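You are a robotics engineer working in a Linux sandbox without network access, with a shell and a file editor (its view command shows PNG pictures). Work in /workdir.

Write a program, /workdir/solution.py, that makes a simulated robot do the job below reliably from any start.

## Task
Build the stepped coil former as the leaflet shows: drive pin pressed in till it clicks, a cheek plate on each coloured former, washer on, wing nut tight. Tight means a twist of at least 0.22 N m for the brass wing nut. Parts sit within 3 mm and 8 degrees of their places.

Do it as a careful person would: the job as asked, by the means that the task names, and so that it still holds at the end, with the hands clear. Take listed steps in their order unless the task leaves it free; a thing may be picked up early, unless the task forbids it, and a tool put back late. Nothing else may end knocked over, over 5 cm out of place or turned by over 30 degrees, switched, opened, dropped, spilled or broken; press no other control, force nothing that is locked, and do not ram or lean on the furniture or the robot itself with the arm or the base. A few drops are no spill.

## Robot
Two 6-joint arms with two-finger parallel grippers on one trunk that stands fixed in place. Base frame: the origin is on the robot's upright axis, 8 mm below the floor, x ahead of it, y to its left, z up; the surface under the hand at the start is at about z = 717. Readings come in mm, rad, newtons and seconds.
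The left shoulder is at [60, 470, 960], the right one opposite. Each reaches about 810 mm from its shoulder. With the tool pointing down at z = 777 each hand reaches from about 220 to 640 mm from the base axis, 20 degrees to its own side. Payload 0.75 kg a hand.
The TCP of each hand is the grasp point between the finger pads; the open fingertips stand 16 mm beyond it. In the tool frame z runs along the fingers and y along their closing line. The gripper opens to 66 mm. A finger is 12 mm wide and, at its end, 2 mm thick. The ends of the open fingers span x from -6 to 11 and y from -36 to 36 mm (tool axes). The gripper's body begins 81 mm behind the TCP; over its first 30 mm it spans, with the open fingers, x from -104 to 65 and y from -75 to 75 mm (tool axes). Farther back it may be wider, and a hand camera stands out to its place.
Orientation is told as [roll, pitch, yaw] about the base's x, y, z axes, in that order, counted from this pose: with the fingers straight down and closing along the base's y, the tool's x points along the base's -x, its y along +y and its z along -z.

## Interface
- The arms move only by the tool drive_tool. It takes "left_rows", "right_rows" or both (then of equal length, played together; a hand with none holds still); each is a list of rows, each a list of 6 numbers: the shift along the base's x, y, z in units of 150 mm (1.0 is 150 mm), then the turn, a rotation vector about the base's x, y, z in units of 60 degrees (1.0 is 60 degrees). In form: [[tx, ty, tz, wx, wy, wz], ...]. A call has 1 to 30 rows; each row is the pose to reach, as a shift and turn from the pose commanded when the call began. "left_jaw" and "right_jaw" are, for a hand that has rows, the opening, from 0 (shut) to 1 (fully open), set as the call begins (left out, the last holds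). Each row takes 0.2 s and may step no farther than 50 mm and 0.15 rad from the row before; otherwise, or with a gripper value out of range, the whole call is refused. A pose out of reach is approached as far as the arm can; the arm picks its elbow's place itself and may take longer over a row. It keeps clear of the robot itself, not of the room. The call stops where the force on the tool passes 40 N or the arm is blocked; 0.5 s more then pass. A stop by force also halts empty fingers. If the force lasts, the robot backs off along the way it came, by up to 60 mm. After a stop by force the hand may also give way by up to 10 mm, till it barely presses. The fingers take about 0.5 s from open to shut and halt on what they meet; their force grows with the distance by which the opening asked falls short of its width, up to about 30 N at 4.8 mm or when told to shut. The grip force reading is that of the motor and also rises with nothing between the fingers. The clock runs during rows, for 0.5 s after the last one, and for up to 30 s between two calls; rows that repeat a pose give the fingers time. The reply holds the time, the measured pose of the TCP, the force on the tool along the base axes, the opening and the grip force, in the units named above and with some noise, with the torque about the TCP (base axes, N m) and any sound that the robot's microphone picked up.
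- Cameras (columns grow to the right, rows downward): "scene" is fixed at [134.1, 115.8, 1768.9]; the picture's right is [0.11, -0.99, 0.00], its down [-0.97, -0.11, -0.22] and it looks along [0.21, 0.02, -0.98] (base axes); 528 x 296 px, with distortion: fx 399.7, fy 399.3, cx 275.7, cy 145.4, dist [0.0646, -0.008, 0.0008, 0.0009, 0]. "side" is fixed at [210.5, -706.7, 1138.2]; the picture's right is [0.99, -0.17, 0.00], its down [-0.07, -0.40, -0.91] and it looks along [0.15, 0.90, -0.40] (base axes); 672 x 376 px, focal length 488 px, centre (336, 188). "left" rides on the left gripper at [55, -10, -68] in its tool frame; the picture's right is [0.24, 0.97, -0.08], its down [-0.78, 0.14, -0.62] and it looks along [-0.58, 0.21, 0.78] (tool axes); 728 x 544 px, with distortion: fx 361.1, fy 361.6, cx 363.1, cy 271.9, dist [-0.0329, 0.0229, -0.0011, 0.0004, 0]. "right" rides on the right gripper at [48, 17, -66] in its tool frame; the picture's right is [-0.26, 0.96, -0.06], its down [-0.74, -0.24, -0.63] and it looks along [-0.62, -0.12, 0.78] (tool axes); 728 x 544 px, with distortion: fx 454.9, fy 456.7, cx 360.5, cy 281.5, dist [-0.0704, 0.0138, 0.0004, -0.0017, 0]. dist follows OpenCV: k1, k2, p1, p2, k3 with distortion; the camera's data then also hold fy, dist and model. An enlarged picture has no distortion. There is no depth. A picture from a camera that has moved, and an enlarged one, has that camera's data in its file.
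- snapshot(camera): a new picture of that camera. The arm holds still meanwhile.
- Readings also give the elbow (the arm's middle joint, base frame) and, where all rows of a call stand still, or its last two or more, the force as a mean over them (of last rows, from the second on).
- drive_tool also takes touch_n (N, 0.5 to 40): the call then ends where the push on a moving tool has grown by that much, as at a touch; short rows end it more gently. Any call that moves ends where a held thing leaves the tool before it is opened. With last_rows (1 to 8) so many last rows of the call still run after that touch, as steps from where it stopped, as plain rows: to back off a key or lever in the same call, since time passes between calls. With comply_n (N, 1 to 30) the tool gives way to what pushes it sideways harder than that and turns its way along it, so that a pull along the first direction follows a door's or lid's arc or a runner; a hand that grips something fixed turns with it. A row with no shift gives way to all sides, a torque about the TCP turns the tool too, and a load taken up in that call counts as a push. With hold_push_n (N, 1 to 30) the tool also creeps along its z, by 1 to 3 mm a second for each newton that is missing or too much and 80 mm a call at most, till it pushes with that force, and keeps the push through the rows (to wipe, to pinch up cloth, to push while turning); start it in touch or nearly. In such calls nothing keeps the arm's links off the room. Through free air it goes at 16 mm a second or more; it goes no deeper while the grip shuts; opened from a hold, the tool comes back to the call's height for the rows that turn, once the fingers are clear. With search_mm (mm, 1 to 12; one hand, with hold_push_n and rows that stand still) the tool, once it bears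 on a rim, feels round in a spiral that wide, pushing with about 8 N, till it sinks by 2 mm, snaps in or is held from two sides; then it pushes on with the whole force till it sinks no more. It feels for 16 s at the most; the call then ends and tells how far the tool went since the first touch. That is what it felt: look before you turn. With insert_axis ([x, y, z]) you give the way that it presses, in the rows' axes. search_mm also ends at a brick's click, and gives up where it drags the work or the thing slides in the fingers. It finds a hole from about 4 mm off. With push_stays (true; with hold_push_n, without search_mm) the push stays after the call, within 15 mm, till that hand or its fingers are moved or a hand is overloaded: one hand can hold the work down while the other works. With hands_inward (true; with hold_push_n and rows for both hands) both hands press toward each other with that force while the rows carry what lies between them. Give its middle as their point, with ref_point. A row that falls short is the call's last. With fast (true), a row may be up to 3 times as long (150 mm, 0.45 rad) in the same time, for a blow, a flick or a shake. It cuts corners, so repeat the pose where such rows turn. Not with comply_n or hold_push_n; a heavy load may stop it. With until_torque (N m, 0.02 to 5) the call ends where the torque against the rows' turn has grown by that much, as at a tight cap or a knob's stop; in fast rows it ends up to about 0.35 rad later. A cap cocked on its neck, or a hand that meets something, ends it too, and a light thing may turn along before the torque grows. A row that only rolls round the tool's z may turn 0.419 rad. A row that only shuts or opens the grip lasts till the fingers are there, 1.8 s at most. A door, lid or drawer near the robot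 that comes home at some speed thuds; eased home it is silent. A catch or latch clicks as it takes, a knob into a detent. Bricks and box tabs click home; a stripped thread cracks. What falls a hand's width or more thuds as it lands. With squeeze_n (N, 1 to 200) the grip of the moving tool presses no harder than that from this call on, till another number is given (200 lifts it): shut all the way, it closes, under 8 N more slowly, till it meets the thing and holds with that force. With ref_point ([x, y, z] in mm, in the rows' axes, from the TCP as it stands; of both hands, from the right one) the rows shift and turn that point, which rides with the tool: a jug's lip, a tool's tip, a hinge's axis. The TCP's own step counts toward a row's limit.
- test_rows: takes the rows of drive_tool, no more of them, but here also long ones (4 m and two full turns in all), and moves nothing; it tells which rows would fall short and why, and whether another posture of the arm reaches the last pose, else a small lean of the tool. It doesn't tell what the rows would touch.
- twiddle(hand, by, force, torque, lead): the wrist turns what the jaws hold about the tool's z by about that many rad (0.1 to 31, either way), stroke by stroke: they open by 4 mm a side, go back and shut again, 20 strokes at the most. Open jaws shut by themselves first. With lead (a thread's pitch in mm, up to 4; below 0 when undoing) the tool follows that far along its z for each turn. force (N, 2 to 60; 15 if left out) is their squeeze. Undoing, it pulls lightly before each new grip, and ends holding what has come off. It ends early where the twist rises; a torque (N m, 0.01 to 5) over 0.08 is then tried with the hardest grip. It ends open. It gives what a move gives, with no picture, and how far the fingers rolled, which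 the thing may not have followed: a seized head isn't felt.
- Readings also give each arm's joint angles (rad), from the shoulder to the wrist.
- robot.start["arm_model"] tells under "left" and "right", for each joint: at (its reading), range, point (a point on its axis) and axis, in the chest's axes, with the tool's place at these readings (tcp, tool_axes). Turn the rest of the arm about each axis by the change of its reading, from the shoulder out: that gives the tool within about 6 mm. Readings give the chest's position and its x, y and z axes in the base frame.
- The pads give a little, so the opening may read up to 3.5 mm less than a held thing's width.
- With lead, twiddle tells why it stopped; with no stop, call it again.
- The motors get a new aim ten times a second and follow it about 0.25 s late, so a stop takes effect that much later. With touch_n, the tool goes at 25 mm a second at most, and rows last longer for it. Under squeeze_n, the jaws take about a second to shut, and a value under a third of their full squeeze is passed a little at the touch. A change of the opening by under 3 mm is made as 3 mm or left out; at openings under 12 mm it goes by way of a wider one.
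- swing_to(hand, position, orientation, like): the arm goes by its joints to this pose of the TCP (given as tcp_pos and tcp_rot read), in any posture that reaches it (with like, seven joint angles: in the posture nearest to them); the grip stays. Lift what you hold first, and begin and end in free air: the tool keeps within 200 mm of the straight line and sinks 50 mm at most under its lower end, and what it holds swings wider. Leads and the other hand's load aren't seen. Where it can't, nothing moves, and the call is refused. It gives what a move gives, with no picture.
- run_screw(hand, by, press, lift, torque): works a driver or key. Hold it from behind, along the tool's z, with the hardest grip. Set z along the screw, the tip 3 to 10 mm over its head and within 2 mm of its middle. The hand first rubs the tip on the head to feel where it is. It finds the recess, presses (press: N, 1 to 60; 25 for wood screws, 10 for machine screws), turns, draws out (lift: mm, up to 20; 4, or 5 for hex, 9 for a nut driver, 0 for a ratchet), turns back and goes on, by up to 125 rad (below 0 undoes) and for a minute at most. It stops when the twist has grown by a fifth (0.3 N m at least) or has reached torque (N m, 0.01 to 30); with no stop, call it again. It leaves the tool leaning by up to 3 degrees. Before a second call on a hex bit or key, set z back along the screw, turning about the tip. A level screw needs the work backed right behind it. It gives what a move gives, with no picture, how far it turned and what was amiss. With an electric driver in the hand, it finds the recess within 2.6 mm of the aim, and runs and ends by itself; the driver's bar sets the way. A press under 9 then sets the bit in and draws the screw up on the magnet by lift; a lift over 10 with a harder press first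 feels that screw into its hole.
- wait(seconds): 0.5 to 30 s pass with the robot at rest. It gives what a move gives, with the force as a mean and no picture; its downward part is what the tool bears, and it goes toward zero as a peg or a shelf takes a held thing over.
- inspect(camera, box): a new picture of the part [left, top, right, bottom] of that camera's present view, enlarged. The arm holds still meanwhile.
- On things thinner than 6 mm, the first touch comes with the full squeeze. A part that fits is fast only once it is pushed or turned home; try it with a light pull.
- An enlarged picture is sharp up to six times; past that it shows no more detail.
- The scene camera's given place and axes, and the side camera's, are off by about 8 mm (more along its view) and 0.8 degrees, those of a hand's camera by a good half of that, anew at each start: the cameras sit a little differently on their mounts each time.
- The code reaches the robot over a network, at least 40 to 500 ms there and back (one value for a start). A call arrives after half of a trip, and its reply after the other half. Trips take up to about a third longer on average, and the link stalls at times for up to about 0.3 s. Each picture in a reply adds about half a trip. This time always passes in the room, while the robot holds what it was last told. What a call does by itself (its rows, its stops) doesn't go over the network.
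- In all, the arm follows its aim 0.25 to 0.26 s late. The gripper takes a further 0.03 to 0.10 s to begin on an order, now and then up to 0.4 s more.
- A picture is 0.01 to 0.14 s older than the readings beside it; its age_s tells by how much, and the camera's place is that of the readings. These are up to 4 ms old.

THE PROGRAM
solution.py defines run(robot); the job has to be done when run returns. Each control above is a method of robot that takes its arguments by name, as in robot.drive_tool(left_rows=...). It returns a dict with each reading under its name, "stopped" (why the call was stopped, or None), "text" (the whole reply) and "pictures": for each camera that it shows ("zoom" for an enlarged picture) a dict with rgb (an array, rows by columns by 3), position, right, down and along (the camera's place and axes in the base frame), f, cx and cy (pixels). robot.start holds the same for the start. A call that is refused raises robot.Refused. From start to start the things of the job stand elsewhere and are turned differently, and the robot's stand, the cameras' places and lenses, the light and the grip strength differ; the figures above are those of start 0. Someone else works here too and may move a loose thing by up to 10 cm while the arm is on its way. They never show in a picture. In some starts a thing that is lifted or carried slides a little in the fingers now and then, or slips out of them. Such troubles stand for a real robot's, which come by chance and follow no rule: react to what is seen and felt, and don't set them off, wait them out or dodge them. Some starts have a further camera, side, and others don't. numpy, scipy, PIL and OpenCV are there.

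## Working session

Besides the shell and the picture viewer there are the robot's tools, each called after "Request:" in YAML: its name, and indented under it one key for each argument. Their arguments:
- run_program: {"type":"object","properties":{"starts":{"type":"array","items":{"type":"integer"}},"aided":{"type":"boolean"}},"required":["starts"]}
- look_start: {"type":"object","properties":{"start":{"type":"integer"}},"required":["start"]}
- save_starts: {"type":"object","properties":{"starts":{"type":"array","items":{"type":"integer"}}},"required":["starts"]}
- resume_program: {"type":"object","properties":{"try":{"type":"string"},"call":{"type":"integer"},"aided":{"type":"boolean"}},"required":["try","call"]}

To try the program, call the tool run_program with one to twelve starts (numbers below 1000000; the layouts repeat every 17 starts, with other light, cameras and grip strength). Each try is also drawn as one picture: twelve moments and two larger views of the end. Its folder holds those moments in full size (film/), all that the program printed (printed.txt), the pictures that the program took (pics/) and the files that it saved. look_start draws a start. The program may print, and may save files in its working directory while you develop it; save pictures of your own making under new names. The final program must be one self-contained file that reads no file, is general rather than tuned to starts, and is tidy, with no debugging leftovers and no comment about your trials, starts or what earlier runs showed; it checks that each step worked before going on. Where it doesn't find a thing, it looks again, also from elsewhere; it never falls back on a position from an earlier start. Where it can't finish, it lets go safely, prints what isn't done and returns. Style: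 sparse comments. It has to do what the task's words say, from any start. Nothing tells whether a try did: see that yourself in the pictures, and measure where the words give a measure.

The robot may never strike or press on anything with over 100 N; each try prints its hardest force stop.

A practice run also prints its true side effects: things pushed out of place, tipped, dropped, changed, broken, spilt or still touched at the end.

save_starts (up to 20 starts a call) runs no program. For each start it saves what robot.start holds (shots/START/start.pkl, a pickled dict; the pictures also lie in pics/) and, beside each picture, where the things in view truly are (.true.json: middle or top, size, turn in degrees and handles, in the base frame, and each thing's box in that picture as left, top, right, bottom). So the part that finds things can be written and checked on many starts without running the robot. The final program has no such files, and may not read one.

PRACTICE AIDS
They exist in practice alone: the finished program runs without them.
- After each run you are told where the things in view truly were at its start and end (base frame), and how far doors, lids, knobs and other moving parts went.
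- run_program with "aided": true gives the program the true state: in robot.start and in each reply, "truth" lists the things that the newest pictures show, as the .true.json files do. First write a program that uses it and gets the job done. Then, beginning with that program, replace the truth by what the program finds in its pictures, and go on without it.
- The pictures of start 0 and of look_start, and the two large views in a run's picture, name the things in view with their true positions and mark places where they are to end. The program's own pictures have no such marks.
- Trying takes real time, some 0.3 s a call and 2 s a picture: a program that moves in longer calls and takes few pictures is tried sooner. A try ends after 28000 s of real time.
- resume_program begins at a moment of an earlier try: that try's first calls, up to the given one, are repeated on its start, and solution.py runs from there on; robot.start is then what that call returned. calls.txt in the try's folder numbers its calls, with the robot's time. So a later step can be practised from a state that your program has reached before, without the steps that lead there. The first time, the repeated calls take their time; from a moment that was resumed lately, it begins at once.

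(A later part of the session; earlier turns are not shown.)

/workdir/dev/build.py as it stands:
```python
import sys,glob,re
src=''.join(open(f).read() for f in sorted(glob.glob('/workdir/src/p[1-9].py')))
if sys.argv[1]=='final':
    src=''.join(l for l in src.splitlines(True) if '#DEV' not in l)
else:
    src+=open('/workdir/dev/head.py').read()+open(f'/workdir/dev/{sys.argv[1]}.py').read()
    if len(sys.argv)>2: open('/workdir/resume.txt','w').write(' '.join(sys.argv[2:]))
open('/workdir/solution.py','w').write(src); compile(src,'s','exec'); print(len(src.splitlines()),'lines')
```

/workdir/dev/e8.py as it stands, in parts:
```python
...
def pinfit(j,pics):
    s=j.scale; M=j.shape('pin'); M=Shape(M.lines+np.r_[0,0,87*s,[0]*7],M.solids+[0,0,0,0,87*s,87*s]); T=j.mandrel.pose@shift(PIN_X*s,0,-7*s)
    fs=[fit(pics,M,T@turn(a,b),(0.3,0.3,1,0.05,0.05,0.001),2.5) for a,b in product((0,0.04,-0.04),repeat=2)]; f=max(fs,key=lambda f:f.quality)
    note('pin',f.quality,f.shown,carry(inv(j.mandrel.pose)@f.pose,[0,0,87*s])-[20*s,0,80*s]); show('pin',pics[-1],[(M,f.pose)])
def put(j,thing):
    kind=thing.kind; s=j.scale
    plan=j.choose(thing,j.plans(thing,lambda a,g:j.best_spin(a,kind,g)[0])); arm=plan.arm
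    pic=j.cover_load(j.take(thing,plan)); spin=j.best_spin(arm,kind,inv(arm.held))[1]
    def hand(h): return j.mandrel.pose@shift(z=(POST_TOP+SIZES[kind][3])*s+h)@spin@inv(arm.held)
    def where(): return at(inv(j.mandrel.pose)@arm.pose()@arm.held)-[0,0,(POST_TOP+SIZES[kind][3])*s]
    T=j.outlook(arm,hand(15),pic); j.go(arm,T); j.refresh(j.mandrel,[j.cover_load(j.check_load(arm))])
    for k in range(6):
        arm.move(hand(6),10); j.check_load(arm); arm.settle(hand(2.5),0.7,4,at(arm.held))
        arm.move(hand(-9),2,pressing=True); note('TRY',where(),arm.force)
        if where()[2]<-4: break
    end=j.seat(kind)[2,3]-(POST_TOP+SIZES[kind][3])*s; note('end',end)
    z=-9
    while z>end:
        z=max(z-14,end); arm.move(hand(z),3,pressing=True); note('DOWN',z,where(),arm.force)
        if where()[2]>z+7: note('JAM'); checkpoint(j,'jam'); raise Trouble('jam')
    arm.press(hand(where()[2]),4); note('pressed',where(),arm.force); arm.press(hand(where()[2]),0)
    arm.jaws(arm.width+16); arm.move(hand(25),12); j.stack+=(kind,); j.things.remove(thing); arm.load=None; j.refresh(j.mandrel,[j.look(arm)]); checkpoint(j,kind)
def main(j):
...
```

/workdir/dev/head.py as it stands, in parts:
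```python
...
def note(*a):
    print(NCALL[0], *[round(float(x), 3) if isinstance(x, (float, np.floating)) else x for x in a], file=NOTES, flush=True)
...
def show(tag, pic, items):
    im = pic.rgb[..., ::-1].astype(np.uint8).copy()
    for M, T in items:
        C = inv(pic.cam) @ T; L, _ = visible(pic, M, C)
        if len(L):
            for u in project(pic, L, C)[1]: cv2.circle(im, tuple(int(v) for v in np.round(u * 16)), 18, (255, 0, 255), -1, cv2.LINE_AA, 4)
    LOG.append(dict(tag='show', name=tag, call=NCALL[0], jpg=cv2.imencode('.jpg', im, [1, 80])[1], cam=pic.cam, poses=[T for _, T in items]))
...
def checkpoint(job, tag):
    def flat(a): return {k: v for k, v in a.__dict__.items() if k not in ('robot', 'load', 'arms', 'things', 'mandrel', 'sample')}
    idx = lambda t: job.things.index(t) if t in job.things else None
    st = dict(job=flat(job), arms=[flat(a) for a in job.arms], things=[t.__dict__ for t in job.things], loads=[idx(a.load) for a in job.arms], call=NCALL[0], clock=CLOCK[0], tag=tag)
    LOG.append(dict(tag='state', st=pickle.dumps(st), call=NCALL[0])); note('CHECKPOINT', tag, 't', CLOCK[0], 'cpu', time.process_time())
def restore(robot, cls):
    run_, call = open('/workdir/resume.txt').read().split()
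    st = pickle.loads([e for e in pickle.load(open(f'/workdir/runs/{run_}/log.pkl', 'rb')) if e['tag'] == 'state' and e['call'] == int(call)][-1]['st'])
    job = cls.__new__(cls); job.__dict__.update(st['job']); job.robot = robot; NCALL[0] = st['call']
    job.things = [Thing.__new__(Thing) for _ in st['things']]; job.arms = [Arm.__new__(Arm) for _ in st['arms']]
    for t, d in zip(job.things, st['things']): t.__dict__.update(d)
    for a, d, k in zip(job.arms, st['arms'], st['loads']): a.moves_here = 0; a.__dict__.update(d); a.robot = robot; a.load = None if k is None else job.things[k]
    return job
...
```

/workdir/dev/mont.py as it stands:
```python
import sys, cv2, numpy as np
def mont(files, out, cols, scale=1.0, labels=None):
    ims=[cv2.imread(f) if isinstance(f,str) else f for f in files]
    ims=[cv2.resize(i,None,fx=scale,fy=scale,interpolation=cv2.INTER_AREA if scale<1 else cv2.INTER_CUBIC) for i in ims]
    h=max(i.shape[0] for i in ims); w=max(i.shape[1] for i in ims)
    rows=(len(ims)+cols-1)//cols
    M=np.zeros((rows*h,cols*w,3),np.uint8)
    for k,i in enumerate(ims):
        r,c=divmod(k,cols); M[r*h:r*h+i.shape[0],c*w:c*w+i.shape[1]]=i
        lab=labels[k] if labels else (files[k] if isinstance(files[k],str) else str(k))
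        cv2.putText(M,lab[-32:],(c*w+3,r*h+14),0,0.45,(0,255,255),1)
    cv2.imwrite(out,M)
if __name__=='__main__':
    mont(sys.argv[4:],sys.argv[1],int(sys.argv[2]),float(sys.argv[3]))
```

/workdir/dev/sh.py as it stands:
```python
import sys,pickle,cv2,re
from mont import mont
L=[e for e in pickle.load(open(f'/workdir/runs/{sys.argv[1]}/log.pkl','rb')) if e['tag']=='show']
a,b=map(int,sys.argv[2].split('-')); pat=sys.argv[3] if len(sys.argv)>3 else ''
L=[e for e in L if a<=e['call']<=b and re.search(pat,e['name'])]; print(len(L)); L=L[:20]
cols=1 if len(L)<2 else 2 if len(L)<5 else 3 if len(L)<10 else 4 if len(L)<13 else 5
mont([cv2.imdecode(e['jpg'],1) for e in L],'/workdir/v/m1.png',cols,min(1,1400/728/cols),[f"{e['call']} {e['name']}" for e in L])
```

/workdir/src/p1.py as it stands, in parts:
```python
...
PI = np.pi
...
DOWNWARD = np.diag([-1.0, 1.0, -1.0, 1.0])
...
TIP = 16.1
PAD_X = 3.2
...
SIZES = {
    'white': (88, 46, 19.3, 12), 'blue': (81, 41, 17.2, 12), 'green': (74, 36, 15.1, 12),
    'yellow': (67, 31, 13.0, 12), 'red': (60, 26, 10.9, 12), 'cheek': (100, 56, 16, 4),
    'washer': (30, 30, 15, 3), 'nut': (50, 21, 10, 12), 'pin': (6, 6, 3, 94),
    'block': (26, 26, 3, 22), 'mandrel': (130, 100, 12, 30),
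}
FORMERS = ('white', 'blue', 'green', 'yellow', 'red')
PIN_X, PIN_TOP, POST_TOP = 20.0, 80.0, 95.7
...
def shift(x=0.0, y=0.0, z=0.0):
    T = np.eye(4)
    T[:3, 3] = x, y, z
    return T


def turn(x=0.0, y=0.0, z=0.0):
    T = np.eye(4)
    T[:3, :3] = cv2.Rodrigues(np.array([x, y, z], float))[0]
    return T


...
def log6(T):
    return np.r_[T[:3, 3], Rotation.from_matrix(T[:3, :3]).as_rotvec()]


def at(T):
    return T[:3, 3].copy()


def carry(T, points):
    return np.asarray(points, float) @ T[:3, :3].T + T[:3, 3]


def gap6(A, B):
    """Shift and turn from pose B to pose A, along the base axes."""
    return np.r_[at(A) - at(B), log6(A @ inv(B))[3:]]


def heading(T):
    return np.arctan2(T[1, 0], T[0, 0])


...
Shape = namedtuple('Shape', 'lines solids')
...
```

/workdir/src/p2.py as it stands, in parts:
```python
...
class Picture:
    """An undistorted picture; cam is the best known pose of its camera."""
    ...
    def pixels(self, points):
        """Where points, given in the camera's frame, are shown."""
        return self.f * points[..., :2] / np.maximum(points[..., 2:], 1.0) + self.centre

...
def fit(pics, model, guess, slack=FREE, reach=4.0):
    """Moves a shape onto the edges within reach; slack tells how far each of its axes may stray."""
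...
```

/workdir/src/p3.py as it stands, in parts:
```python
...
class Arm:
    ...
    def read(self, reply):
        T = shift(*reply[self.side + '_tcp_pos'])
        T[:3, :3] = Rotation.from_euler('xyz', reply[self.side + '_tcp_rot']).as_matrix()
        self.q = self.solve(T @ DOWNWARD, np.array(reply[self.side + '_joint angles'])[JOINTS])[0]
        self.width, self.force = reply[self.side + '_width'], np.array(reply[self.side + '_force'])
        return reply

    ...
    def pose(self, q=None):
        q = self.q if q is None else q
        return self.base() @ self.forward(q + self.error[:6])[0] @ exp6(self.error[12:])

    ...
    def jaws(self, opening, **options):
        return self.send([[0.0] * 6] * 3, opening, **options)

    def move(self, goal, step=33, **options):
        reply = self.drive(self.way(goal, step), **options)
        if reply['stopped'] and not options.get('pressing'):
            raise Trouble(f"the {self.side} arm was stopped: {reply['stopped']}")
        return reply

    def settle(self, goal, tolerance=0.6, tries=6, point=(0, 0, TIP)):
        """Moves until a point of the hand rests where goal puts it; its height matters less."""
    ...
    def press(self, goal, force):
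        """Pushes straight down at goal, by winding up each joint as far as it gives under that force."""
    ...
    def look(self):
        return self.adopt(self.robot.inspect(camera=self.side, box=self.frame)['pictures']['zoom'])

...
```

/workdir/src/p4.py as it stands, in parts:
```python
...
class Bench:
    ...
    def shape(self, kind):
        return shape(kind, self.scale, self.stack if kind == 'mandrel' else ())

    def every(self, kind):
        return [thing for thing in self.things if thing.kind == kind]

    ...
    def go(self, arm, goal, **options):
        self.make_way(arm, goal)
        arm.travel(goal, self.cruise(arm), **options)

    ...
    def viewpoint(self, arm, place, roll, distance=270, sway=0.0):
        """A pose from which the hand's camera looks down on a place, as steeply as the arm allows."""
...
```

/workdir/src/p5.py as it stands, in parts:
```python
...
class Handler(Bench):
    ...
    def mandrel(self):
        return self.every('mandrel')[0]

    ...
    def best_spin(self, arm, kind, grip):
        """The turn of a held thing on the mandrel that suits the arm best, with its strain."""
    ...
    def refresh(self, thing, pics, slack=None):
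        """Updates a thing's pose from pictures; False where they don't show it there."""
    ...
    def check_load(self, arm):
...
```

```bash
cd /workdir && R=$(ls -d runs/* | tail -1); echo $R; grep -v settle $R/notes.txt | cut -c1-220; cd dev; python3 sh.py $(basename $R) 47-300
```

```text
runs/017_start6
97 refresh mandrel 0.962 1.0 [-0.39  0.23 -0.56 -0.01  0.06  0.03]
97 pin 0.919 1.0 [ 3.94 -0.36 -0.1 ]
98 plan white 1.161 right tilt 0.0 59.039 0
101 refresh white 1.0 1.0 [ 0.09 -0.28  0.22 -0.01 -0.   -0.02]
103 refresh white 1.0 1.0 [ 0.1  -0.08 -0.25 -0.   -0.02 -0.02]
106 at grip [-0.56 -1.07  0.7  -0.    0.    0.  ]
107 width 43.9 45.039
109 held white 0.955 0.887 [-0.57 -0.02  0.42 -0.01  0.25  0.05] w 43.9
114 held white 0.973 0.887 [ 0.   -0.    0.04  0.05  0.06 -0.04] w 43.9
114 refresh mandrel 0.807 0.5 [-0.18  0.36  0.36 -0.01 -0.08  0.01]
116 held white 0.982 0.887 [-0.   -0.01 -0.01  0.07  0.   -0.01] w 43.9
121 TRY [-0.09  0.58 -8.51] [0.2 0.7 1.6]
121 end -93.7
122 DOWN -23 [ -0.18   1.01 -16.19] [ 1.8  2.1 11. ]
123 DOWN -37 [ -0.35   1.14 -16.35] [-2.9 -6.  21.3]
123 JAM
123 CHECKPOINT jam t 267.2 cpu 2.866
123 Traceback (most recent call last):
  File "solution.py", line 1047, in run
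    main(restore(robot, Job) if robot.start.get('clock', 1) > 0 else Job(robot))
    ~~~~^^^^^^^^^^^^^^^^^^^^^^^^^^^^^^^^^^^^^^^^^^^^^^^^^^^^^^^^^^^^^^^^^^^^^^^^
  File "solution.py", line 1080, in main
    for kind in [k for f in FORMERS for k in (f,'cheek')]+['washer']: put(j,j.every(kind)[0])
                                                                      ~~~^^^^^^^^^^^^^^^^^^^^
  File "solution.py", line 1072, in put
    if where()[2]>z+7: note('JAM'); checkpoint(j,'jam'); raise Trouble('jam')
                                                         ^^^^^^^^^^^^^^^^^^^^
<run_path>.Trouble: jam

123 END t 267.2 cpu 2.869
8
```

```bash
cd /workdir && cat > dev/e9.py <<'EOF'
Job=Handler
def pinfit(j,pics):
    s=j.scale; M=j.shape('pin'); M=Shape(M.lines+np.r_[0,0,87*s,[0]*7],M.solids+[0,0,0,0,87*s,87*s]); T=j.mandrel.pose@shift(PIN_X*s,0,-7*s)
    fs=[fit(pics,M,T@turn(a,b),(0.3,0.3,0.1,0.05,0.05,0.001),2.5) for a,b in product((0,0.04,-0.04),repeat=2)]; f=max(fs,key=lambda f:f.quality)
    d=carry(inv(j.mandrel.pose)@f.pose,[0,0,87*s])-[20*s,0,80*s]
    note('pin',f.quality,f.shown,d,'foot',at(inv(T)@f.pose)); show('pin',pics[-1],[(M,f.pose)]); return d
def main(j):
    arm=j.arms[1]; s=j.scale
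    def H(x,y,z): return j.mandrel.pose@shift(PIN_X*s+x,y,80*s+z)@turn(z=PI)@DOWNWARD@shift(-PAD_X,0,-TIP)
    arm.jaws(20); d=pinfit(j,[j.look(arm)])
    for goal in ((0,0),(-2,0),(0,2),(0,0)):
        arm.settle(H(d[0],d[1],4)); arm.move(H(d[0],d[1],-9),3); arm.jaws(0); pinfit(j,[j.look(arm)])
        for k in range(2): arm.move(H(*goal,-9),2,pressing=True); note('goal',goal,at(inv(j.mandrel.pose)@arm.pose())-at(inv(j.mandrel.pose)@H(0,0,-9)),arm.force)
        pinfit(j,[j.look(arm)]); arm.jaws(20); pinfit(j,[j.look(arm)]); arm.move(H(0,0,12),5); j.robot.wait(seconds=5); d=pinfit(j,[j.look(arm)])
EOF
python3 dev/build.py e9 016_start6 92
```

```text
1065 lines
```

Request:
resume_program:
  try: "016_start6"
  call: 92

```text
start 6: the program ran to its end; ended at 313 s after 65 calls; force stops 0; side effects: the hand isn't clear of former foot; picture: runs/018_start6/film.png
truly, at the start (base frame, mm): mandrel foot middle [357.0, 19.0, 771.0], turned -92.0 degrees; white former middle [299.0, -100.0, 724.0], turned 89.0 degrees; brown cheek plate middle [360.0, 350.0, 728.0], turned -1.0 degrees; blue former middle [382.0, -117.0, 724.0], turned -115.0 degrees; brown cheek plate middle [358.0, 256.0, 728.0], turned -1.0 degrees; green former middle [258.0, -235.0, 724.0], turned -119.0 degrees; brown cheek plate middle [357.0, 162.0, 728.0], turned -1.0 degrees; yellow former middle [267.0, -380.0, 721.0], turned -90.0 degrees; brown cheek plate middle [240.0, 349.0, 728.0], turned -14.0 degrees; red former middle [341.0, -245.0, 724.0], turned -161.0 degrees; brown cheek plate middle [240.0, 261.0, 728.0], turned 175.0 degrees; wide washer middle [236.0, 163.0, 727.0], turned -92.0 degrees; drive pin middle [235.0, -319.0, 764.0], turned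 154.0 degrees; brass wing nut middle [352.0, -182.0, 729.0], turned -27.0 degrees; former board middle [302.0, -231.0, 725.0], turned -98.0 degrees; coil former leaflet middle [650.0, -46.0, 844.0], turned -91.0 degrees
truly, at the end (base frame, mm): mandrel foot middle [357.0, 19.0, 771.0], turned -92.0 degrees; white former middle [299.0, -100.0, 724.0], turned 89.0 degrees; brown cheek plate middle [360.0, 350.0, 728.0], turned -1.0 degrees; blue former middle [382.0, -117.0, 724.0], turned -115.0 degrees; brown cheek plate middle [358.0, 256.0, 728.0], turned -1.0 degrees; green former middle [258.0, -235.0, 724.0], turned -119.0 degrees; brown cheek plate middle [357.0, 162.0, 728.0], turned -1.0 degrees; yellow former middle [267.0, -380.0, 721.0], turned -90.0 degrees; brown cheek plate middle [240.0, 349.0, 728.0], turned -14.0 degrees; red former middle [341.0, -245.0, 724.0], turned -161.0 degrees; brown cheek plate middle [240.0, 261.0, 728.0], turned 175.0 degrees; wide washer middle [236.0, 163.0, 727.0], turned -92.0 degrees; drive pin middle [357.0, 0.0, 772.0], turned 68.0 degrees; brass wing nut middle [352.0, -182.0, 729.0], turned -27.0 degrees; former board middle [302.0, -231.0, 725.0], turned -98.0 degrees; cheek board middle [298.0, 257.0, 718.0], turned -91.0 degrees
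```

```bash
cd /workdir && R=$(ls -d runs/* | tail -1); echo $R; grep -v settle $R/notes.txt | cut -c1-220; cd dev; python3 sh.py $(basename $R) 47-300
```

```text
runs/018_start6
94 pin 0.95 1.0 [ 3.41 -0.3  -0.07] foot [-0.04 -0.07 -0.  ]
102 pin 0.935 0.575 [ 3.14 -0.27 -0.06] foot [-0.08 -0.21  0.  ]
103 goal (0, 0) [ 1.46 -0.06 -0.16] [-4.8 -9.2  2.8]
104 goal (0, 0) [0.94 0.01 0.04] [ 5.   6.3 -0.1]
105 pin 0.936 0.588 [-0.16  0.64 -0.  ] foot [-0.08 -0.13  0.  ]
107 pin 0.825 1.0 [-0.01  0.23 -0.  ] foot [-0.11 -0.29 -0.  ]
110 pin 0.925 1.0 [ 0.2  0.5 -0. ] foot [-0.05 -0.09  0.  ]
119 pin 0.98 0.613 [0.17 0.51 0.  ] foot [-0.18 -0.39  0.01]
120 goal (-2, 0) [-2.38  0.46  0.8 ] [ 0.9 -0.2  2.1]
121 goal (-2, 0) [-2.68  0.46  0.88] [ 4.5  6.1 -0.7]
122 pin 0.981 0.65 [-0.38  0.4  -0.  ] foot [-0.13 -0.14 -0.  ]
124 pin 0.875 1.0 [-2.12  1.04 -0.04] foot [-0.02 -0.05 -0.  ]
127 pin 0.95 1.0 [-2.13  0.87 -0.04] foot [-0.06 -0.21 -0.  ]
136 pin 0.959 0.613 [-1.35  1.49 -0.02] foot [-0.1  -0.16  0.  ]
137 goal (0, 2) [-1.39  0.7   0.19] [ 1.1  4.6 -0.6]
138 goal (0, 2) [-1.29  0.61  0.19] [ 4.5 10.6 -2. ]
139 pin 0.962 0.662 [ 1.77  0.36 -0.03] foot [-0.16 -0.12 -0.  ]
141 pin 0.887 1.0 [-1.65  1.14 -0.04] foot [-0.14 -0.48 -0.01]
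144 pin 0.875 1.0 [-2.06  1.59 -0.04] foot [-0.02 -0.03 -0.  ]
149 pin 0.942 0.65 [ 0.31  0.89 -0.02] foot [-0.16 -0.17 -0.01]
150 goal (0, 0) [-2.27  0.27  1.37] [ 6.5 10.2 -0.4]
151 goal (0, 0) [-1.96  0.09  1.37] [ 5.4 10.1 -0.2]
152 pin 0.964 0.7 [ 2.43 -0.31 -0.04] foot [-0.14 -0.09 -0.  ]
154 pin 0.825 1.0 [-1.01  0.85 -0.01] foot [-0.03 -0.07 -0.  ]
157 pin 0.912 1.0 [-0.91  0.77 -0.01] foot [-0.04 -0.15  0.  ]
157 END t 312.6 cpu 3.571
17
```

```bash
cd /workdir && python3 - <<'EOF'
s=open('dev/e8.py').read()
s=s.replace("""    note('pin',f.quality,f.shown,carry(inv(j.mandrel.pose)@f.pose,[0,0,87*s])-[20*s,0,80*s]); show('pin',pics[-1],[(M,f.pose)])""",
"""    d=carry(inv(j.mandrel.pose)@f.pose,[0,0,87*s])-[20*s,0,80*s]; note('pin',f.quality,f.shown,d); show('pin',pics[-1],[(M,f.pose)]); return d""")
s=s.replace("j.refresh(j.mandrel,[j.look(arm)]); checkpoint","pics=[j.look(arm)]; j.refresh(j.mandrel,pics); checkpoint")
s=s[:s.index('def main')]+"""def main(j):
    arm=j.arms[1]; s=j.scale
    def H(x,y,z): return j.mandrel.pose@shift(PIN_X*s+x,y,80*s+z)@turn(z=PI)@DOWNWARD@shift(-PAD_X,0,-TIP)
    for k in range(5):
        pics=[]
        for roll in (0,1.3):
            j.go(arm,j.viewpoint(arm,at(j.mandrel.pose),roll,270),opening=66); pics.append(j.look(arm))
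        j.refresh(j.mandrel,pics); d=pinfit(j,pics)
        if norm(d[:2])<0.8: break
        j.go(arm,H(d[0],d[1],25),opening=18); arm.settle(H(d[0],d[1],4),1,3); arm.move(H(d[0],d[1],-9),3); arm.jaws(0)
        T=j.mandrel.pose@shift(-d[0],-at(inv(j.mandrel.pose)@arm.pose())[1])@inv(j.mandrel.pose)@arm.pose()
        arm.settle(T,0.4,6); note('grip',gap6(arm.pose(),T),arm.force); arm.jaws(18); arm.move(H(0,0,25),5)
    j.things.remove(j.every('pin')[0]); checkpoint(j,'straight')
    for kind in [k for f in FORMERS for k in (f,'cheek')]+['washer']: put(j,j.every(kind)[0])
"""
open('dev/e8.py','w').write(s)
EOF
python3 dev/build.py e8 016_start6 92
```

```text
1088 lines
```

Request:
resume_program:
  try: "016_start6"
  call: 92

```text
start 6: the program ran to its end; ended at 335 s after 64 calls; force stops 0; side effects: former white is still touched; picture: runs/019_start6/film.png
truly, at the start (base frame, mm): mandrel foot middle [357.0, 19.0, 771.0], turned -92.0 degrees; white former middle [299.0, -100.0, 724.0], turned 89.0 degrees; brown cheek plate middle [360.0, 350.0, 728.0], turned -1.0 degrees; blue former middle [382.0, -117.0, 724.0], turned -115.0 degrees; brown cheek plate middle [358.0, 256.0, 728.0], turned -1.0 degrees; green former middle [258.0, -235.0, 724.0], turned -119.0 degrees; brown cheek plate middle [357.0, 162.0, 728.0], turned -1.0 degrees; yellow former middle [267.0, -380.0, 721.0], turned -90.0 degrees; brown cheek plate middle [240.0, 349.0, 728.0], turned -14.0 degrees; red former middle [341.0, -245.0, 724.0], turned -161.0 degrees; brown cheek plate middle [240.0, 261.0, 728.0], turned 175.0 degrees; wide washer middle [236.0, 163.0, 727.0], turned -92.0 degrees; drive pin middle [235.0, -319.0, 764.0], turned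 154.0 degrees; brass wing nut middle [352.0, -182.0, 729.0], turned -27.0 degrees; former board middle [302.0, -231.0, 725.0], turned -98.0 degrees; coil former leaflet middle [650.0, -46.0, 844.0], turned -91.0 degrees
truly, at the end (base frame, mm): mandrel foot middle [357.0, 19.0, 771.0], turned -92.0 degrees; white former middle [358.0, 20.0, 823.0], turned -92.0 degrees; brown cheek plate middle [360.0, 350.0, 728.0], turned -1.0 degrees; blue former middle [382.0, -117.0, 724.0], turned -115.0 degrees; brown cheek plate middle [358.0, 256.0, 728.0], turned -1.0 degrees; green former middle [258.0, -235.0, 724.0], turned -119.0 degrees; brown cheek plate middle [357.0, 162.0, 728.0], turned -1.0 degrees; yellow former middle [267.0, -380.0, 721.0], turned -90.0 degrees; brown cheek plate middle [240.0, 349.0, 728.0], turned -14.0 degrees; red former middle [341.0, -245.0, 724.0], turned -161.0 degrees; brown cheek plate middle [240.0, 261.0, 728.0], turned 175.0 degrees; wide washer middle [236.0, 163.0, 727.0], turned -92.0 degrees; drive pin middle [357.0, -1.0, 772.0], turned 68.0 degrees; brass wing nut middle [352.0, -182.0, 729.0], turned -27.0 degrees; cheek board middle [298.0, 257.0, 718.0], turned -91.0 degrees; former board middle [302.0, -231.0, 725.0], turned -98.0 degrees
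store(robot, Job) if robot.start.get('clock', 1) > 0 else Job(robot))
    ~~~~^^^^^^^^^^^^^^^^^^^^^^^^^^^^^^^^^^^^^^^^^^^^^^^^^^^^^^^^^^^^^^^^^^^^^^^^
  File "solution.py", line 1088, in main
    for kind in [k for f in FORMERS for k in (f,'cheek')]+['washer']: put(j,j.every(kind)[0])
                                                                      ~~~^^^^^^^^^^^^^^^^^^^^
  File "solution.py", line 1072, in put
    if where()[2]>z+7: note('JAM'); checkpoint(j,'jam'); raise Trouble('jam')
                                                         ^^^^^^^^^^^^^^^^^^^^
<run_path>.Trouble: jam
```

```bash
cd /workdir && R=$(ls -d runs/* | tail -1); echo $R; grep -v -e settle -e 'at grip' $R/notes.txt | cut -c1-160 | head -230
```

```text
runs/019_start6
97 refresh mandrel 0.962 1.0 [-0.21  0.25 -0.36  0.01  0.04  0.09]
97 pin 0.912 1.0 [ 4.   -0.44 -0.04]
108 grip [-0.17 -0.03  0.03 -0.    0.   -0.  ] [-5.  -9.3  0.8]
115 refresh mandrel 0.977 1.0 [-0.14  0.1  -0.15  0.04  0.03 -0.01]
115 pin 0.912 1.0 [-0.65  0.49  0.12]
123 grip [-0.06  0.12  0.28  0.   -0.   -0.  ] [ 3.4  7.5 -1.7]
130 refresh mandrel 0.974 1.0 [ 0.07  0.03 -0.53 -0.02  0.01 -0.08]
130 pin 0.919 1.0 [-0.11  0.62 -0.05]
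130 CHECKPOINT straight t 279.9 cpu 2.224
131 plan white 1.162 right tilt 0.0 59.039 0
134 refresh white 1.0 1.0 [ 0.17 -0.23  0.24 -0.01 -0.   -0.05]
136 refresh white 1.0 1.0 [-0.12 -0.11 -0.26  0.01 -0.   -0.01]
140 width 43.9 45.039
142 held white 0.991 0.887 [ 0.51  0.    0.22 -0.13 -0.1  -0.03] w 43.9
147 held white 0.973 0.904 [ 0.05 -0.01 -4.91  0.14  1.77 -0.52] w 43.9
147 refresh mandrel 0.916 0.5 [-0.09  0.06  0.92 -0.02 -0.1   0.11]
149 held white 0.991 0.904 [-0.    0.    0.01  0.01  0.01 -0.01] w 43.9
154 TRY [-0.59  0.71 -5.96] [-0.3  0.9  1.9]
154 end -93.7
155 DOWN -23 [ -0.36   0.63 -16.1 ] [1.7 2.  9.6]
156 DOWN -37 [ -0.69   0.9  -16.71] [-1.7 -2.  19.3]
156 JAM
156 CHECKPOINT jam t 334.7 cpu 3.794
156 Traceback (most recent call last):
  File "solution.py", line 1047, in run
    main(restore(robot, Job) if robot.start.get('clock', 1) > 0 else Job(robot))
    ~~~~^^^^^^^^^^^^^^^^^^^^^^^^^^^^^^^^^^^^^^^^^^^^^^^^^^^^^^^^^^^^^^^^^^^^^^^^
  File "solution.py", line 1088, in main
    for kind in [k for f in FORMERS for k in (f,'cheek')]+['washer']: put(j,j.every(kind)[0])
                                                                      ~~~^^^^^^^^^^^^^^^^^^^^
  File "solution.py", line 1072, in put
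    if where()[2]>z+7: note('JAM'); checkpoint(j,'jam'); raise Trouble('jam')
                                                         ^^^^^^^^^^^^^^^^^^^^
<run_path>.Trouble: jam

156 END t 334.7 cpu 3.798
```

```bash
cd /workdir && cat > dev/e10.py <<'EOF'
Job=Handler
def main(j):
    arm=j.arms[1]; s=j.scale; kind='white'; spin=j.best_spin(arm,kind,inv(arm.held))[1]
    def hand(h,x=0,y=0,a=0): return j.mandrel.pose@shift(x,y,(POST_TOP+SIZES[kind][3])*s+h)@turn(z=a)@spin@inv(arm.held)
    def where(): return log6(inv(j.mandrel.pose@shift(z=(POST_TOP+SIZES[kind][3])*s))@arm.pose()@arm.held@inv(spin))*[1,1,1,57,57,57]
    note(heading(spin),where()); arm.press(hand(where()[2]),2); note(where(),arm.force); pic=j.check_load(arm); note(where())
    uv=pic.pixels(carry(inv(pic.cam)@j.mandrel.pose,[12*s,0,92*s])); b=[int(v) for v in (*(uv-[100,75]),*(uv+[100,75]))]
    z=Picture(j.robot.inspect(camera='right',box=b)['pictures']['zoom']); show('zoom',z,[])
    a2=j.arms[0]
    p=carry(j.mandrel.pose,[15*s,0,80*s]); T=shift(*p)@turn(z=-0.35)@turn(y=-0.0)@DOWNWARD
    for k,(x,y,a) in enumerate([(0,0,0.03),(0,0,-0.03),(0,0,0.07),(0,0,-0.07),(1.5,0,0),(-1.5,0,0),(1.5,0,0.07),(1.5,0,-0.07),(-1.5,0,0.07),(-1.5,0,-0.07)]):
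        arm.press(hand(where()[2],x,y,a),3); note(x,y,a,where(),arm.force)
        if where()[2]<-18.5: break
EOF
python3 dev/build.py e10 019_start6 156
```

```text
1064 lines
```

Request:
resume_program:
  try: "019_start6"
  call: 156

```text
start 6: the program ran to its end; ended at 352 s after 5 calls; force stops 0; side effects: former white is still touched; picture: runs/020_start6/film.png
truly, at the start (base frame, mm): mandrel foot middle [357.0, 19.0, 771.0], turned -92.0 degrees; white former middle [299.0, -100.0, 724.0], turned 89.0 degrees; brown cheek plate middle [360.0, 350.0, 728.0], turned -1.0 degrees; blue former middle [382.0, -117.0, 724.0], turned -115.0 degrees; brown cheek plate middle [358.0, 256.0, 728.0], turned -1.0 degrees; green former middle [258.0, -235.0, 724.0], turned -119.0 degrees; brown cheek plate middle [357.0, 162.0, 728.0], turned -1.0 degrees; yellow former middle [267.0, -380.0, 721.0], turned -90.0 degrees; brown cheek plate middle [240.0, 349.0, 728.0], turned -14.0 degrees; red former middle [341.0, -245.0, 724.0], turned -161.0 degrees; brown cheek plate middle [240.0, 261.0, 728.0], turned 175.0 degrees; wide washer middle [236.0, 163.0, 727.0], turned -92.0 degrees; drive pin middle [235.0, -319.0, 764.0], turned 154.0 degrees; brass wing nut middle [352.0, -182.0, 729.0], turned -27.0 degrees; former board middle [302.0, -231.0, 725.0], turned -98.0 degrees; coil former leaflet middle [650.0, -46.0, 844.0], turned -91.0 degrees
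truly, at the end (base frame, mm): mandrel foot middle [361.0, 8.0, 775.0], turned 55.0 degrees; white former middle [363.0, 11.0, 816.0], turned 89.0 degrees; brown cheek plate middle [360.0, 350.0, 728.0], turned -1.0 degrees; blue former middle [382.0, -117.0, 724.0], turned -115.0 degrees; brown cheek plate middle [358.0, 256.0, 728.0], turned -1.0 degrees; green former middle [258.0, -235.0, 724.0], turned -119.0 degrees; brown cheek plate middle [357.0, 162.0, 728.0], turned -1.0 degrees; yellow former middle [267.0, -380.0, 721.0], turned -90.0 degrees; brown cheek plate middle [240.0, 349.0, 728.0], turned -14.0 degrees; red former middle [341.0, -245.0, 724.0], turned -161.0 degrees; brown cheek plate middle [240.0, 261.0, 728.0], turned 175.0 degrees; wide washer middle [236.0, 163.0, 727.0], turned -92.0 degrees; drive pin middle [367.0, 26.0, 775.0], turned -136.0 degrees; brass wing nut middle [352.0, -182.0, 729.0], turned -27.0 degrees; cheek board middle [298.0, 257.0, 718.0], turned -91.0 degrees; former board middle [302.0, -231.0, 725.0], turned -98.0 degrees
```

```bash
cd /workdir && R=$(ls -d runs/* | tail -1); echo $R; grep -v -e settle -e 'at grip' $R/notes.txt | cut -c1-160 | head -230; cd dev; python3 sh.py $(basename $R) 47-300
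```

```text
runs/020_start6
156 3.142 [  -0.69    0.9   -16.71   -1.49    0.9  -178.88]
158 [ 11.34   3.12 -28.4   -2.75  -5.88  -0.51] [ -8.8 -15.6 -15.1]
159 held white 0.838 0.895 [ 0.11  0.3   4.09 -3.76  0.74 -1.34] w 44.3
159 [ 10.8    3.02 -24.33   1.08  -6.67  -1.63]
161 0 0 0.03 [  7.21   5.96 -22.73  -1.82  -4.73   1.06] [ -9.5 -14.9   4.4]
161 END t 351.9 cpu 1.893
2
```

View /workdir/v/m1.png

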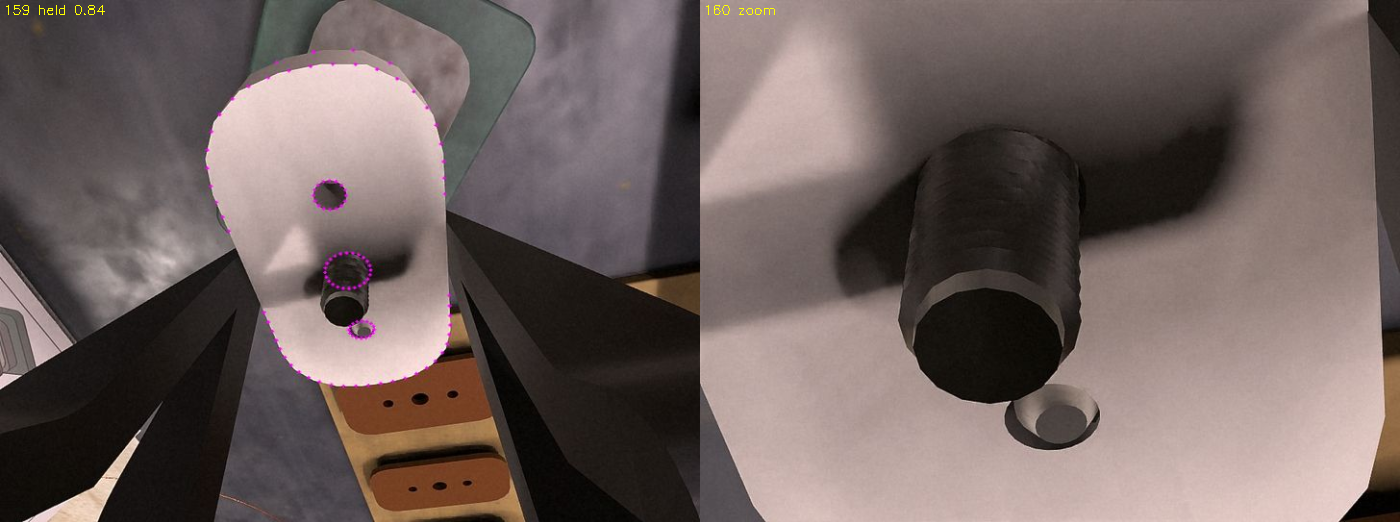

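```bash
cd /workdir && sed -i "s/spin=j.best_spin(arm,kind,inv(arm.held))\[1\]/spin=np.eye(4)/" dev/e10.py && python3 dev/build.py e10 019_start6 156
```

```text
1064 lines
```

Request:
resume_program:
  try: "019_start6"
  call: 156

```text
start 6: the program ran to its end; ended at 340 s after 4 calls; force stops 0; side effects: former white is still touched; picture: runs/021_start6/film.png
truly, at the start (base frame, mm): mandrel foot middle [357.0, 19.0, 771.0], turned -92.0 degrees; white former middle [299.0, -100.0, 724.0], turned 89.0 degrees; brown cheek plate middle [360.0, 350.0, 728.0], turned -1.0 degrees; blue former middle [382.0, -117.0, 724.0], turned -115.0 degrees; brown cheek plate middle [358.0, 256.0, 728.0], turned -1.0 degrees; green former middle [258.0, -235.0, 724.0], turned -119.0 degrees; brown cheek plate middle [357.0, 162.0, 728.0], turned -1.0 degrees; yellow former middle [267.0, -380.0, 721.0], turned -90.0 degrees; brown cheek plate middle [240.0, 349.0, 728.0], turned -14.0 degrees; red former middle [341.0, -245.0, 724.0], turned -161.0 degrees; brown cheek plate middle [240.0, 261.0, 728.0], turned 175.0 degrees; wide washer middle [236.0, 163.0, 727.0], turned -92.0 degrees; drive pin middle [235.0, -319.0, 764.0], turned 154.0 degrees; brass wing nut middle [352.0, -182.0, 729.0], turned -27.0 degrees; former board middle [302.0, -231.0, 725.0], turned -98.0 degrees; coil former leaflet middle [650.0, -46.0, 844.0], turned -91.0 degrees
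truly, at the end (base frame, mm): mandrel foot middle [357.0, 19.0, 771.0], turned -92.0 degrees; white former middle [357.0, 19.0, 817.0], turned -91.0 degrees; brown cheek plate middle [360.0, 350.0, 728.0], turned -1.0 degrees; blue former middle [382.0, -117.0, 724.0], turned -115.0 degrees; brown cheek plate middle [358.0, 256.0, 728.0], turned -1.0 degrees; green former middle [258.0, -235.0, 724.0], turned -119.0 degrees; brown cheek plate middle [357.0, 162.0, 728.0], turned -1.0 degrees; yellow former middle [267.0, -380.0, 721.0], turned -90.0 degrees; brown cheek plate middle [240.0, 349.0, 728.0], turned -14.0 degrees; red former middle [341.0, -245.0, 724.0], turned -161.0 degrees; brown cheek plate middle [240.0, 261.0, 728.0], turned 175.0 degrees; wide washer middle [236.0, 163.0, 727.0], turned -92.0 degrees; drive pin middle [357.0, -1.0, 772.0], turned 68.0 degrees; brass wing nut middle [352.0, -182.0, 729.0], turned -27.0 degrees; cheek board middle [298.0, 257.0, 718.0], turned -91.0 degrees; former board middle [302.0, -231.0, 725.0], turned -98.0 degrees
```

```bash
cd /workdir && R=$(ls -d runs/* | tail -1); echo $R; grep -v -e settle -e 'at grip' $R/notes.txt | cut -c1-160 | head -230; cd dev; python3 sh.py $(basename $R) 47-300
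```

```text
runs/021_start6
156 0.0 [ -0.69   0.9  -16.71   0.57   0.95   0.18]
157 [  0.42  -0.37 -25.85  -0.27  -0.6    0.17] [ 2.8  5.3 -6.9]
158 held white 0.918 0.887 [-0.19  0.04  4.92 -0.07 -1.73  0.46] w 43.9
158 [  0.18  -0.31 -20.94  -0.33  -2.32   0.63]
160 0 0 0.03 [  0.49   0.01 -21.52   0.12  -0.02   1.71] [-2.9 -3.8  0.8]
160 END t 339.8 cpu 0.716
2
```

View /workdir/v/m1.png

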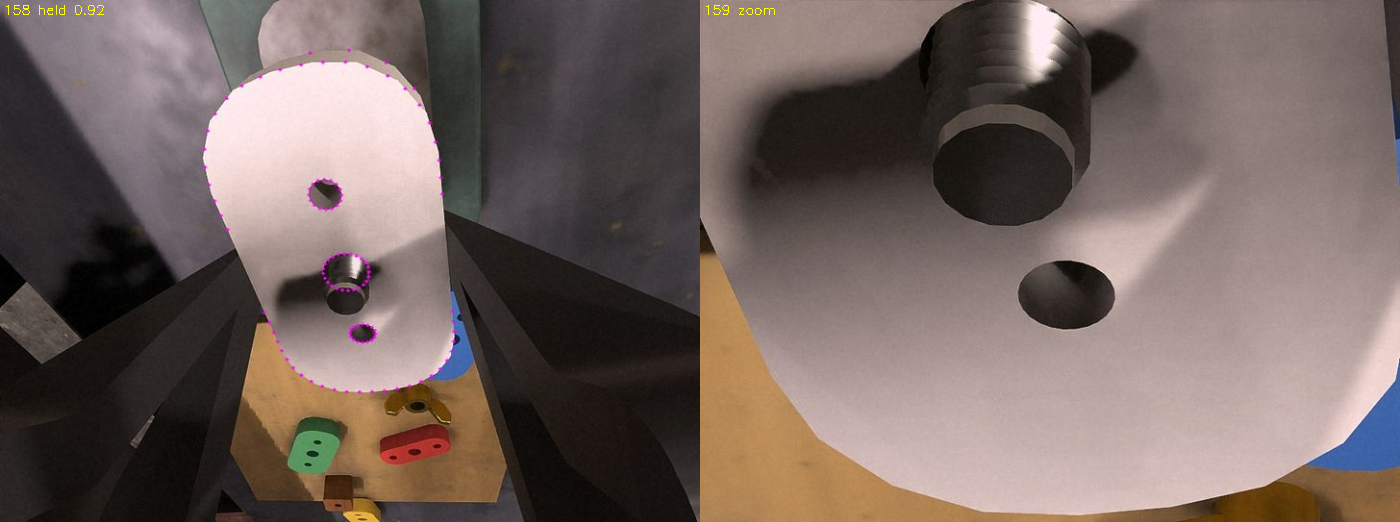

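```bash
cd /workdir && sed -i 's/a.load = None if k is None else job.things\[k\]/a.load = None if k is None else job.things[k]; q = a.q; a.read(robot.start); a.lead = a.lead + q - a.q/' dev/head.py && cat > dev/e10.py <<'EOF'
Job=Handler
def main(j):
    arm=j.arms[1]; s=j.scale; kind='white'; spin=np.eye(4)
    def hand(h,x=0,y=0,a=0): return j.mandrel.pose@shift(x,y,(POST_TOP+SIZES[kind][3])*s+h)@turn(z=a)@spin@inv(arm.held)
    def where(): return log6(inv(j.mandrel.pose@shift(z=(POST_TOP+SIZES[kind][3])*s))@arm.pose()@arm.held@inv(spin))*[1,1,1,57,57,57]
    j.check_load(arm); note(where())
    for x,y,a in [(0,0,0),(0,0,0),(0,0,.02),(0,0,-.02),(0,0,.035),(0,0,-.035),(0,0,.05),(0,0,-.05),(0,0,.07),(0,0,-.07),(2,0,0),(-2,0,0),(0,2,0),(0,-2,0)]:
        arm.move(hand(-13),3,pressing=True); arm.move(hand(-12,x,y,a),2,pressing=True); w=where()
        arm.move(hand(-24,x,y,a),2,pressing=True); note('TRY',x,y,a*57,w,where(),arm.force)
        for b in (0,-a/2,0.03,-0.03):
            if where()[2]<-18.5: break
            arm.press(hand(where()[2],0,0,b),4); note('   wiggle',b*57,where(),arm.force)
        arm.move(hand(-25),2,pressing=True)
EOF
python3 dev/build.py e10 019_start6 156
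```

```text
1064 lines
```

Request:
resume_program:
  try: "019_start6"
  call: 156

```text
start 6: the program ran to its end; ended at 491 s after 74 calls; force stops 0; side effects: former white is still touched; picture: runs/022_start6/film.png
truly, at the start (base frame, mm): mandrel foot middle [357.0, 19.0, 771.0], turned -92.0 degrees; white former middle [299.0, -100.0, 724.0], turned 89.0 degrees; brown cheek plate middle [360.0, 350.0, 728.0], turned -1.0 degrees; blue former middle [382.0, -117.0, 724.0], turned -115.0 degrees; brown cheek plate middle [358.0, 256.0, 728.0], turned -1.0 degrees; green former middle [258.0, -235.0, 724.0], turned -119.0 degrees; brown cheek plate middle [357.0, 162.0, 728.0], turned -1.0 degrees; yellow former middle [267.0, -380.0, 721.0], turned -90.0 degrees; brown cheek plate middle [240.0, 349.0, 728.0], turned -14.0 degrees; red former middle [341.0, -245.0, 724.0], turned -161.0 degrees; brown cheek plate middle [240.0, 261.0, 728.0], turned 175.0 degrees; wide washer middle [236.0, 163.0, 727.0], turned -92.0 degrees; drive pin middle [235.0, -319.0, 764.0], turned 154.0 degrees; brass wing nut middle [352.0, -182.0, 729.0], turned -27.0 degrees; former board middle [302.0, -231.0, 725.0], turned -98.0 degrees; coil former leaflet middle [650.0, -46.0, 844.0], turned -91.0 degrees
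truly, at the end (base frame, mm): mandrel foot middle [357.0, 19.0, 771.0], turned -92.0 degrees; white former middle [358.0, 19.0, 816.0], turned -93.0 degrees; brown cheek plate middle [360.0, 350.0, 728.0], turned -1.0 degrees; blue former middle [382.0, -117.0, 724.0], turned -115.0 degrees; brown cheek plate middle [358.0, 256.0, 728.0], turned -1.0 degrees; green former middle [258.0, -235.0, 724.0], turned -119.0 degrees; brown cheek plate middle [357.0, 162.0, 728.0], turned -1.0 degrees; yellow former middle [267.0, -380.0, 721.0], turned -90.0 degrees; brown cheek plate middle [240.0, 349.0, 728.0], turned -14.0 degrees; red former middle [341.0, -245.0, 724.0], turned -161.0 degrees; brown cheek plate middle [240.0, 261.0, 728.0], turned 175.0 degrees; wide washer middle [236.0, 163.0, 727.0], turned -92.0 degrees; drive pin middle [356.0, -1.0, 772.0], turned 68.0 degrees; brass wing nut middle [352.0, -182.0, 729.0], turned -27.0 degrees; cheek board middle [298.0, 257.0, 718.0], turned -91.0 degrees; former board middle [302.0, -231.0, 725.0], turned -98.0 degrees
```

```bash
cd /workdir && R=$(ls -d runs/* | tail -1); echo $R; grep -v -e settle -e 'at grip' $R/notes.txt | cut -c1-200 | head -230
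```

```text
runs/022_start6
157 held white 0.818 0.887 [-0.2   0.02  4.94 -0.03 -1.73  0.45] w 43.9
157 [ -0.28   0.41 -28.87   0.24  -1.33   0.63]
160 TRY 0 0 0 [ -0.02   0.41 -10.88  -0.02  -0.     0.13] [  0.56   0.03 -22.41   0.11   0.1    0.1 ] [-1.7 -3.2  1.4]
164 TRY 0 0 0 [  0.51   0.25 -11.98   0.09  -0.13  -0.05] [ -0.24  -0.11 -16.01  -0.     0.28   0.23] [ 0.7  0.1 10.6]
165    wiggle 0 [ -0.21  -0.22 -15.88  -0.08   0.06   0.23] [ 4.9 10.4  0.9]
166    wiggle 0.0 [  0.    -0.37 -16.     0.11   0.09  -0.01] [-0.1 -0.8  3.9]
167    wiggle 1.71 [  0.2   -0.44 -15.99   0.04   0.05   1.94] [5.3 8.8 2.9]
168    wiggle -1.71 [  0.51  -0.12 -18.88   0.04  -0.06  -1.49] [-2.5 -3.7  1.4]
172 TRY 0 0 1.14 [ -0.02   0.29 -12.19   0.06   0.02   1.09] [ -0.19   0.14 -21.01  -0.04   0.38   1.19] [0.4 0.1 1.5]
176 TRY 0 0 -1.14 [-0.53  0.93 -9.68  0.01 -0.04 -0.9 ] [  0.67   0.09 -22.11   0.16   0.11  -1.1 ] [-0.4  0.2  1.6]
180 TRY 0 0 1.995 [ -0.34   0.01 -12.18  -0.09   0.13   2.18] [  0.55  -0.15 -22.3    0.03   0.12   2.27] [-2.4 -2.6  1.9]
184 TRY 0 0 -1.995 [  0.54   0.19 -13.16   0.02  -0.29  -1.59] [  0.35   0.31 -21.44   0.26   0.31  -1.79] [0.3 1.5 2.6]
188 TRY 0 0 2.85 [ -0.18   0.8  -11.69  -0.1    0.14   2.52] [  0.01   0.2  -20.81   0.01   0.26   2.95] [-0.3  1.2  1.5]
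192 TRY 0 0 -2.85 [  0.32   0.85 -12.68   0.19  -0.24  -2.85] [  0.07   0.77 -16.06   0.41   0.26  -2.82] [ 1.4  2.2 11. ]
193    wiggle 0 [  0.77   0.1  -16.67  -0.19   0.01  -0.05] [4.2 7.3 0.8]
194    wiggle 1.425 [  0.48  -0.44 -19.87  -0.12   0.04   1.37] [3.7 3.7 1.2]
198 TRY 0 0 3.99 [  0.15   0.57 -10.77  -0.05  -0.03   4.12] [ -0.62   0.79 -15.08   0.37   0.58   4.25] [ 1.6  4.6 12.1]
199    wiggle 0 [  0.53  -0.47 -15.67  -0.02  -0.12   0.12] [ 3.2  7.4 -0.5]
200    wiggle -1.995 [  0.42  -0.29 -16.1    0.12   0.03  -1.89] [-1.1 -0.5  9.3]
201    wiggle 1.71 [  0.61  -0.12 -15.97   0.03  -0.18   1.77] [ 1.3  0.7 -0.8]
202    wiggle -1.71 [  0.52  -0.23 -16.07  -0.03  -0.11  -1.25] [-3.6 -5.3  4.2]
206 TRY 0 0 -3.99 [ -0.21   0.85 -11.1    0.13   0.03  -3.64] [  0.3    0.26 -22.     0.14   0.02  -3.95] [0.2 1.2 1.2]
210 TRY 2 0 0 [  0.84   0.77 -12.84   0.23   0.26   0.1 ] [  0.51   0.57 -16.07   0.31   0.54   0.09] [ 1.4  4.3 10.5]
211    wiggle 0 [  0.68  -0.28 -20.29  -0.01   0.11   0.11] [ 2.8  4.5 -3.1]
215 TRY -2 0 0 [ -0.42   0.41 -11.2    0.1    0.04   0.12] [ -0.43   0.82 -16.21   0.22  -0.03  -0.01] [ -7.4 -14.7   7.2]
216    wiggle 0 [ -0.38   0.76 -16.09  -0.12   0.17   0.01] [4.3 9.2 1.8]
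217    wiggle 0.0 [ -0.16   0.71 -16.11   0.11   0.15  -0.01] [-4.4 -6.6  3.9]
218    wiggle 1.71 [  0.69  -0.57 -18.06  -0.2   -0.04   2.  ] [-0.9 -1.4 -5. ]
219    wiggle -1.71 [  0.49  -0.33 -21.89   0.04   0.06  -1.27] [-2.7 -4.5  0.6]
223 TRY 0 2 0 [ -0.34   0.88 -12.46  -0.09  -0.11   0.13] [ -0.18   0.78 -16.1   -0.01   0.17   0.23] [-4.9 -7.4  7. ]
224    wiggle 0 [  0.3   -0.29 -17.87  -0.02  -0.06   0.17] [ 5.8 10.7 -1. ]
225    wiggle 0.0 [  0.79  -0.19 -21.36  -0.09  -0.11   0.23] [-3.1 -5.   2.5]
229 TRY 0 -2 0 [  0.73  -0.36 -12.67  -0.03  -0.12   0.12] [  0.47  -0.4  -21.78   0.48   0.41   0.07] [2.4 1.4 2.6]
230 END t 490.4 cpu 3.523
```

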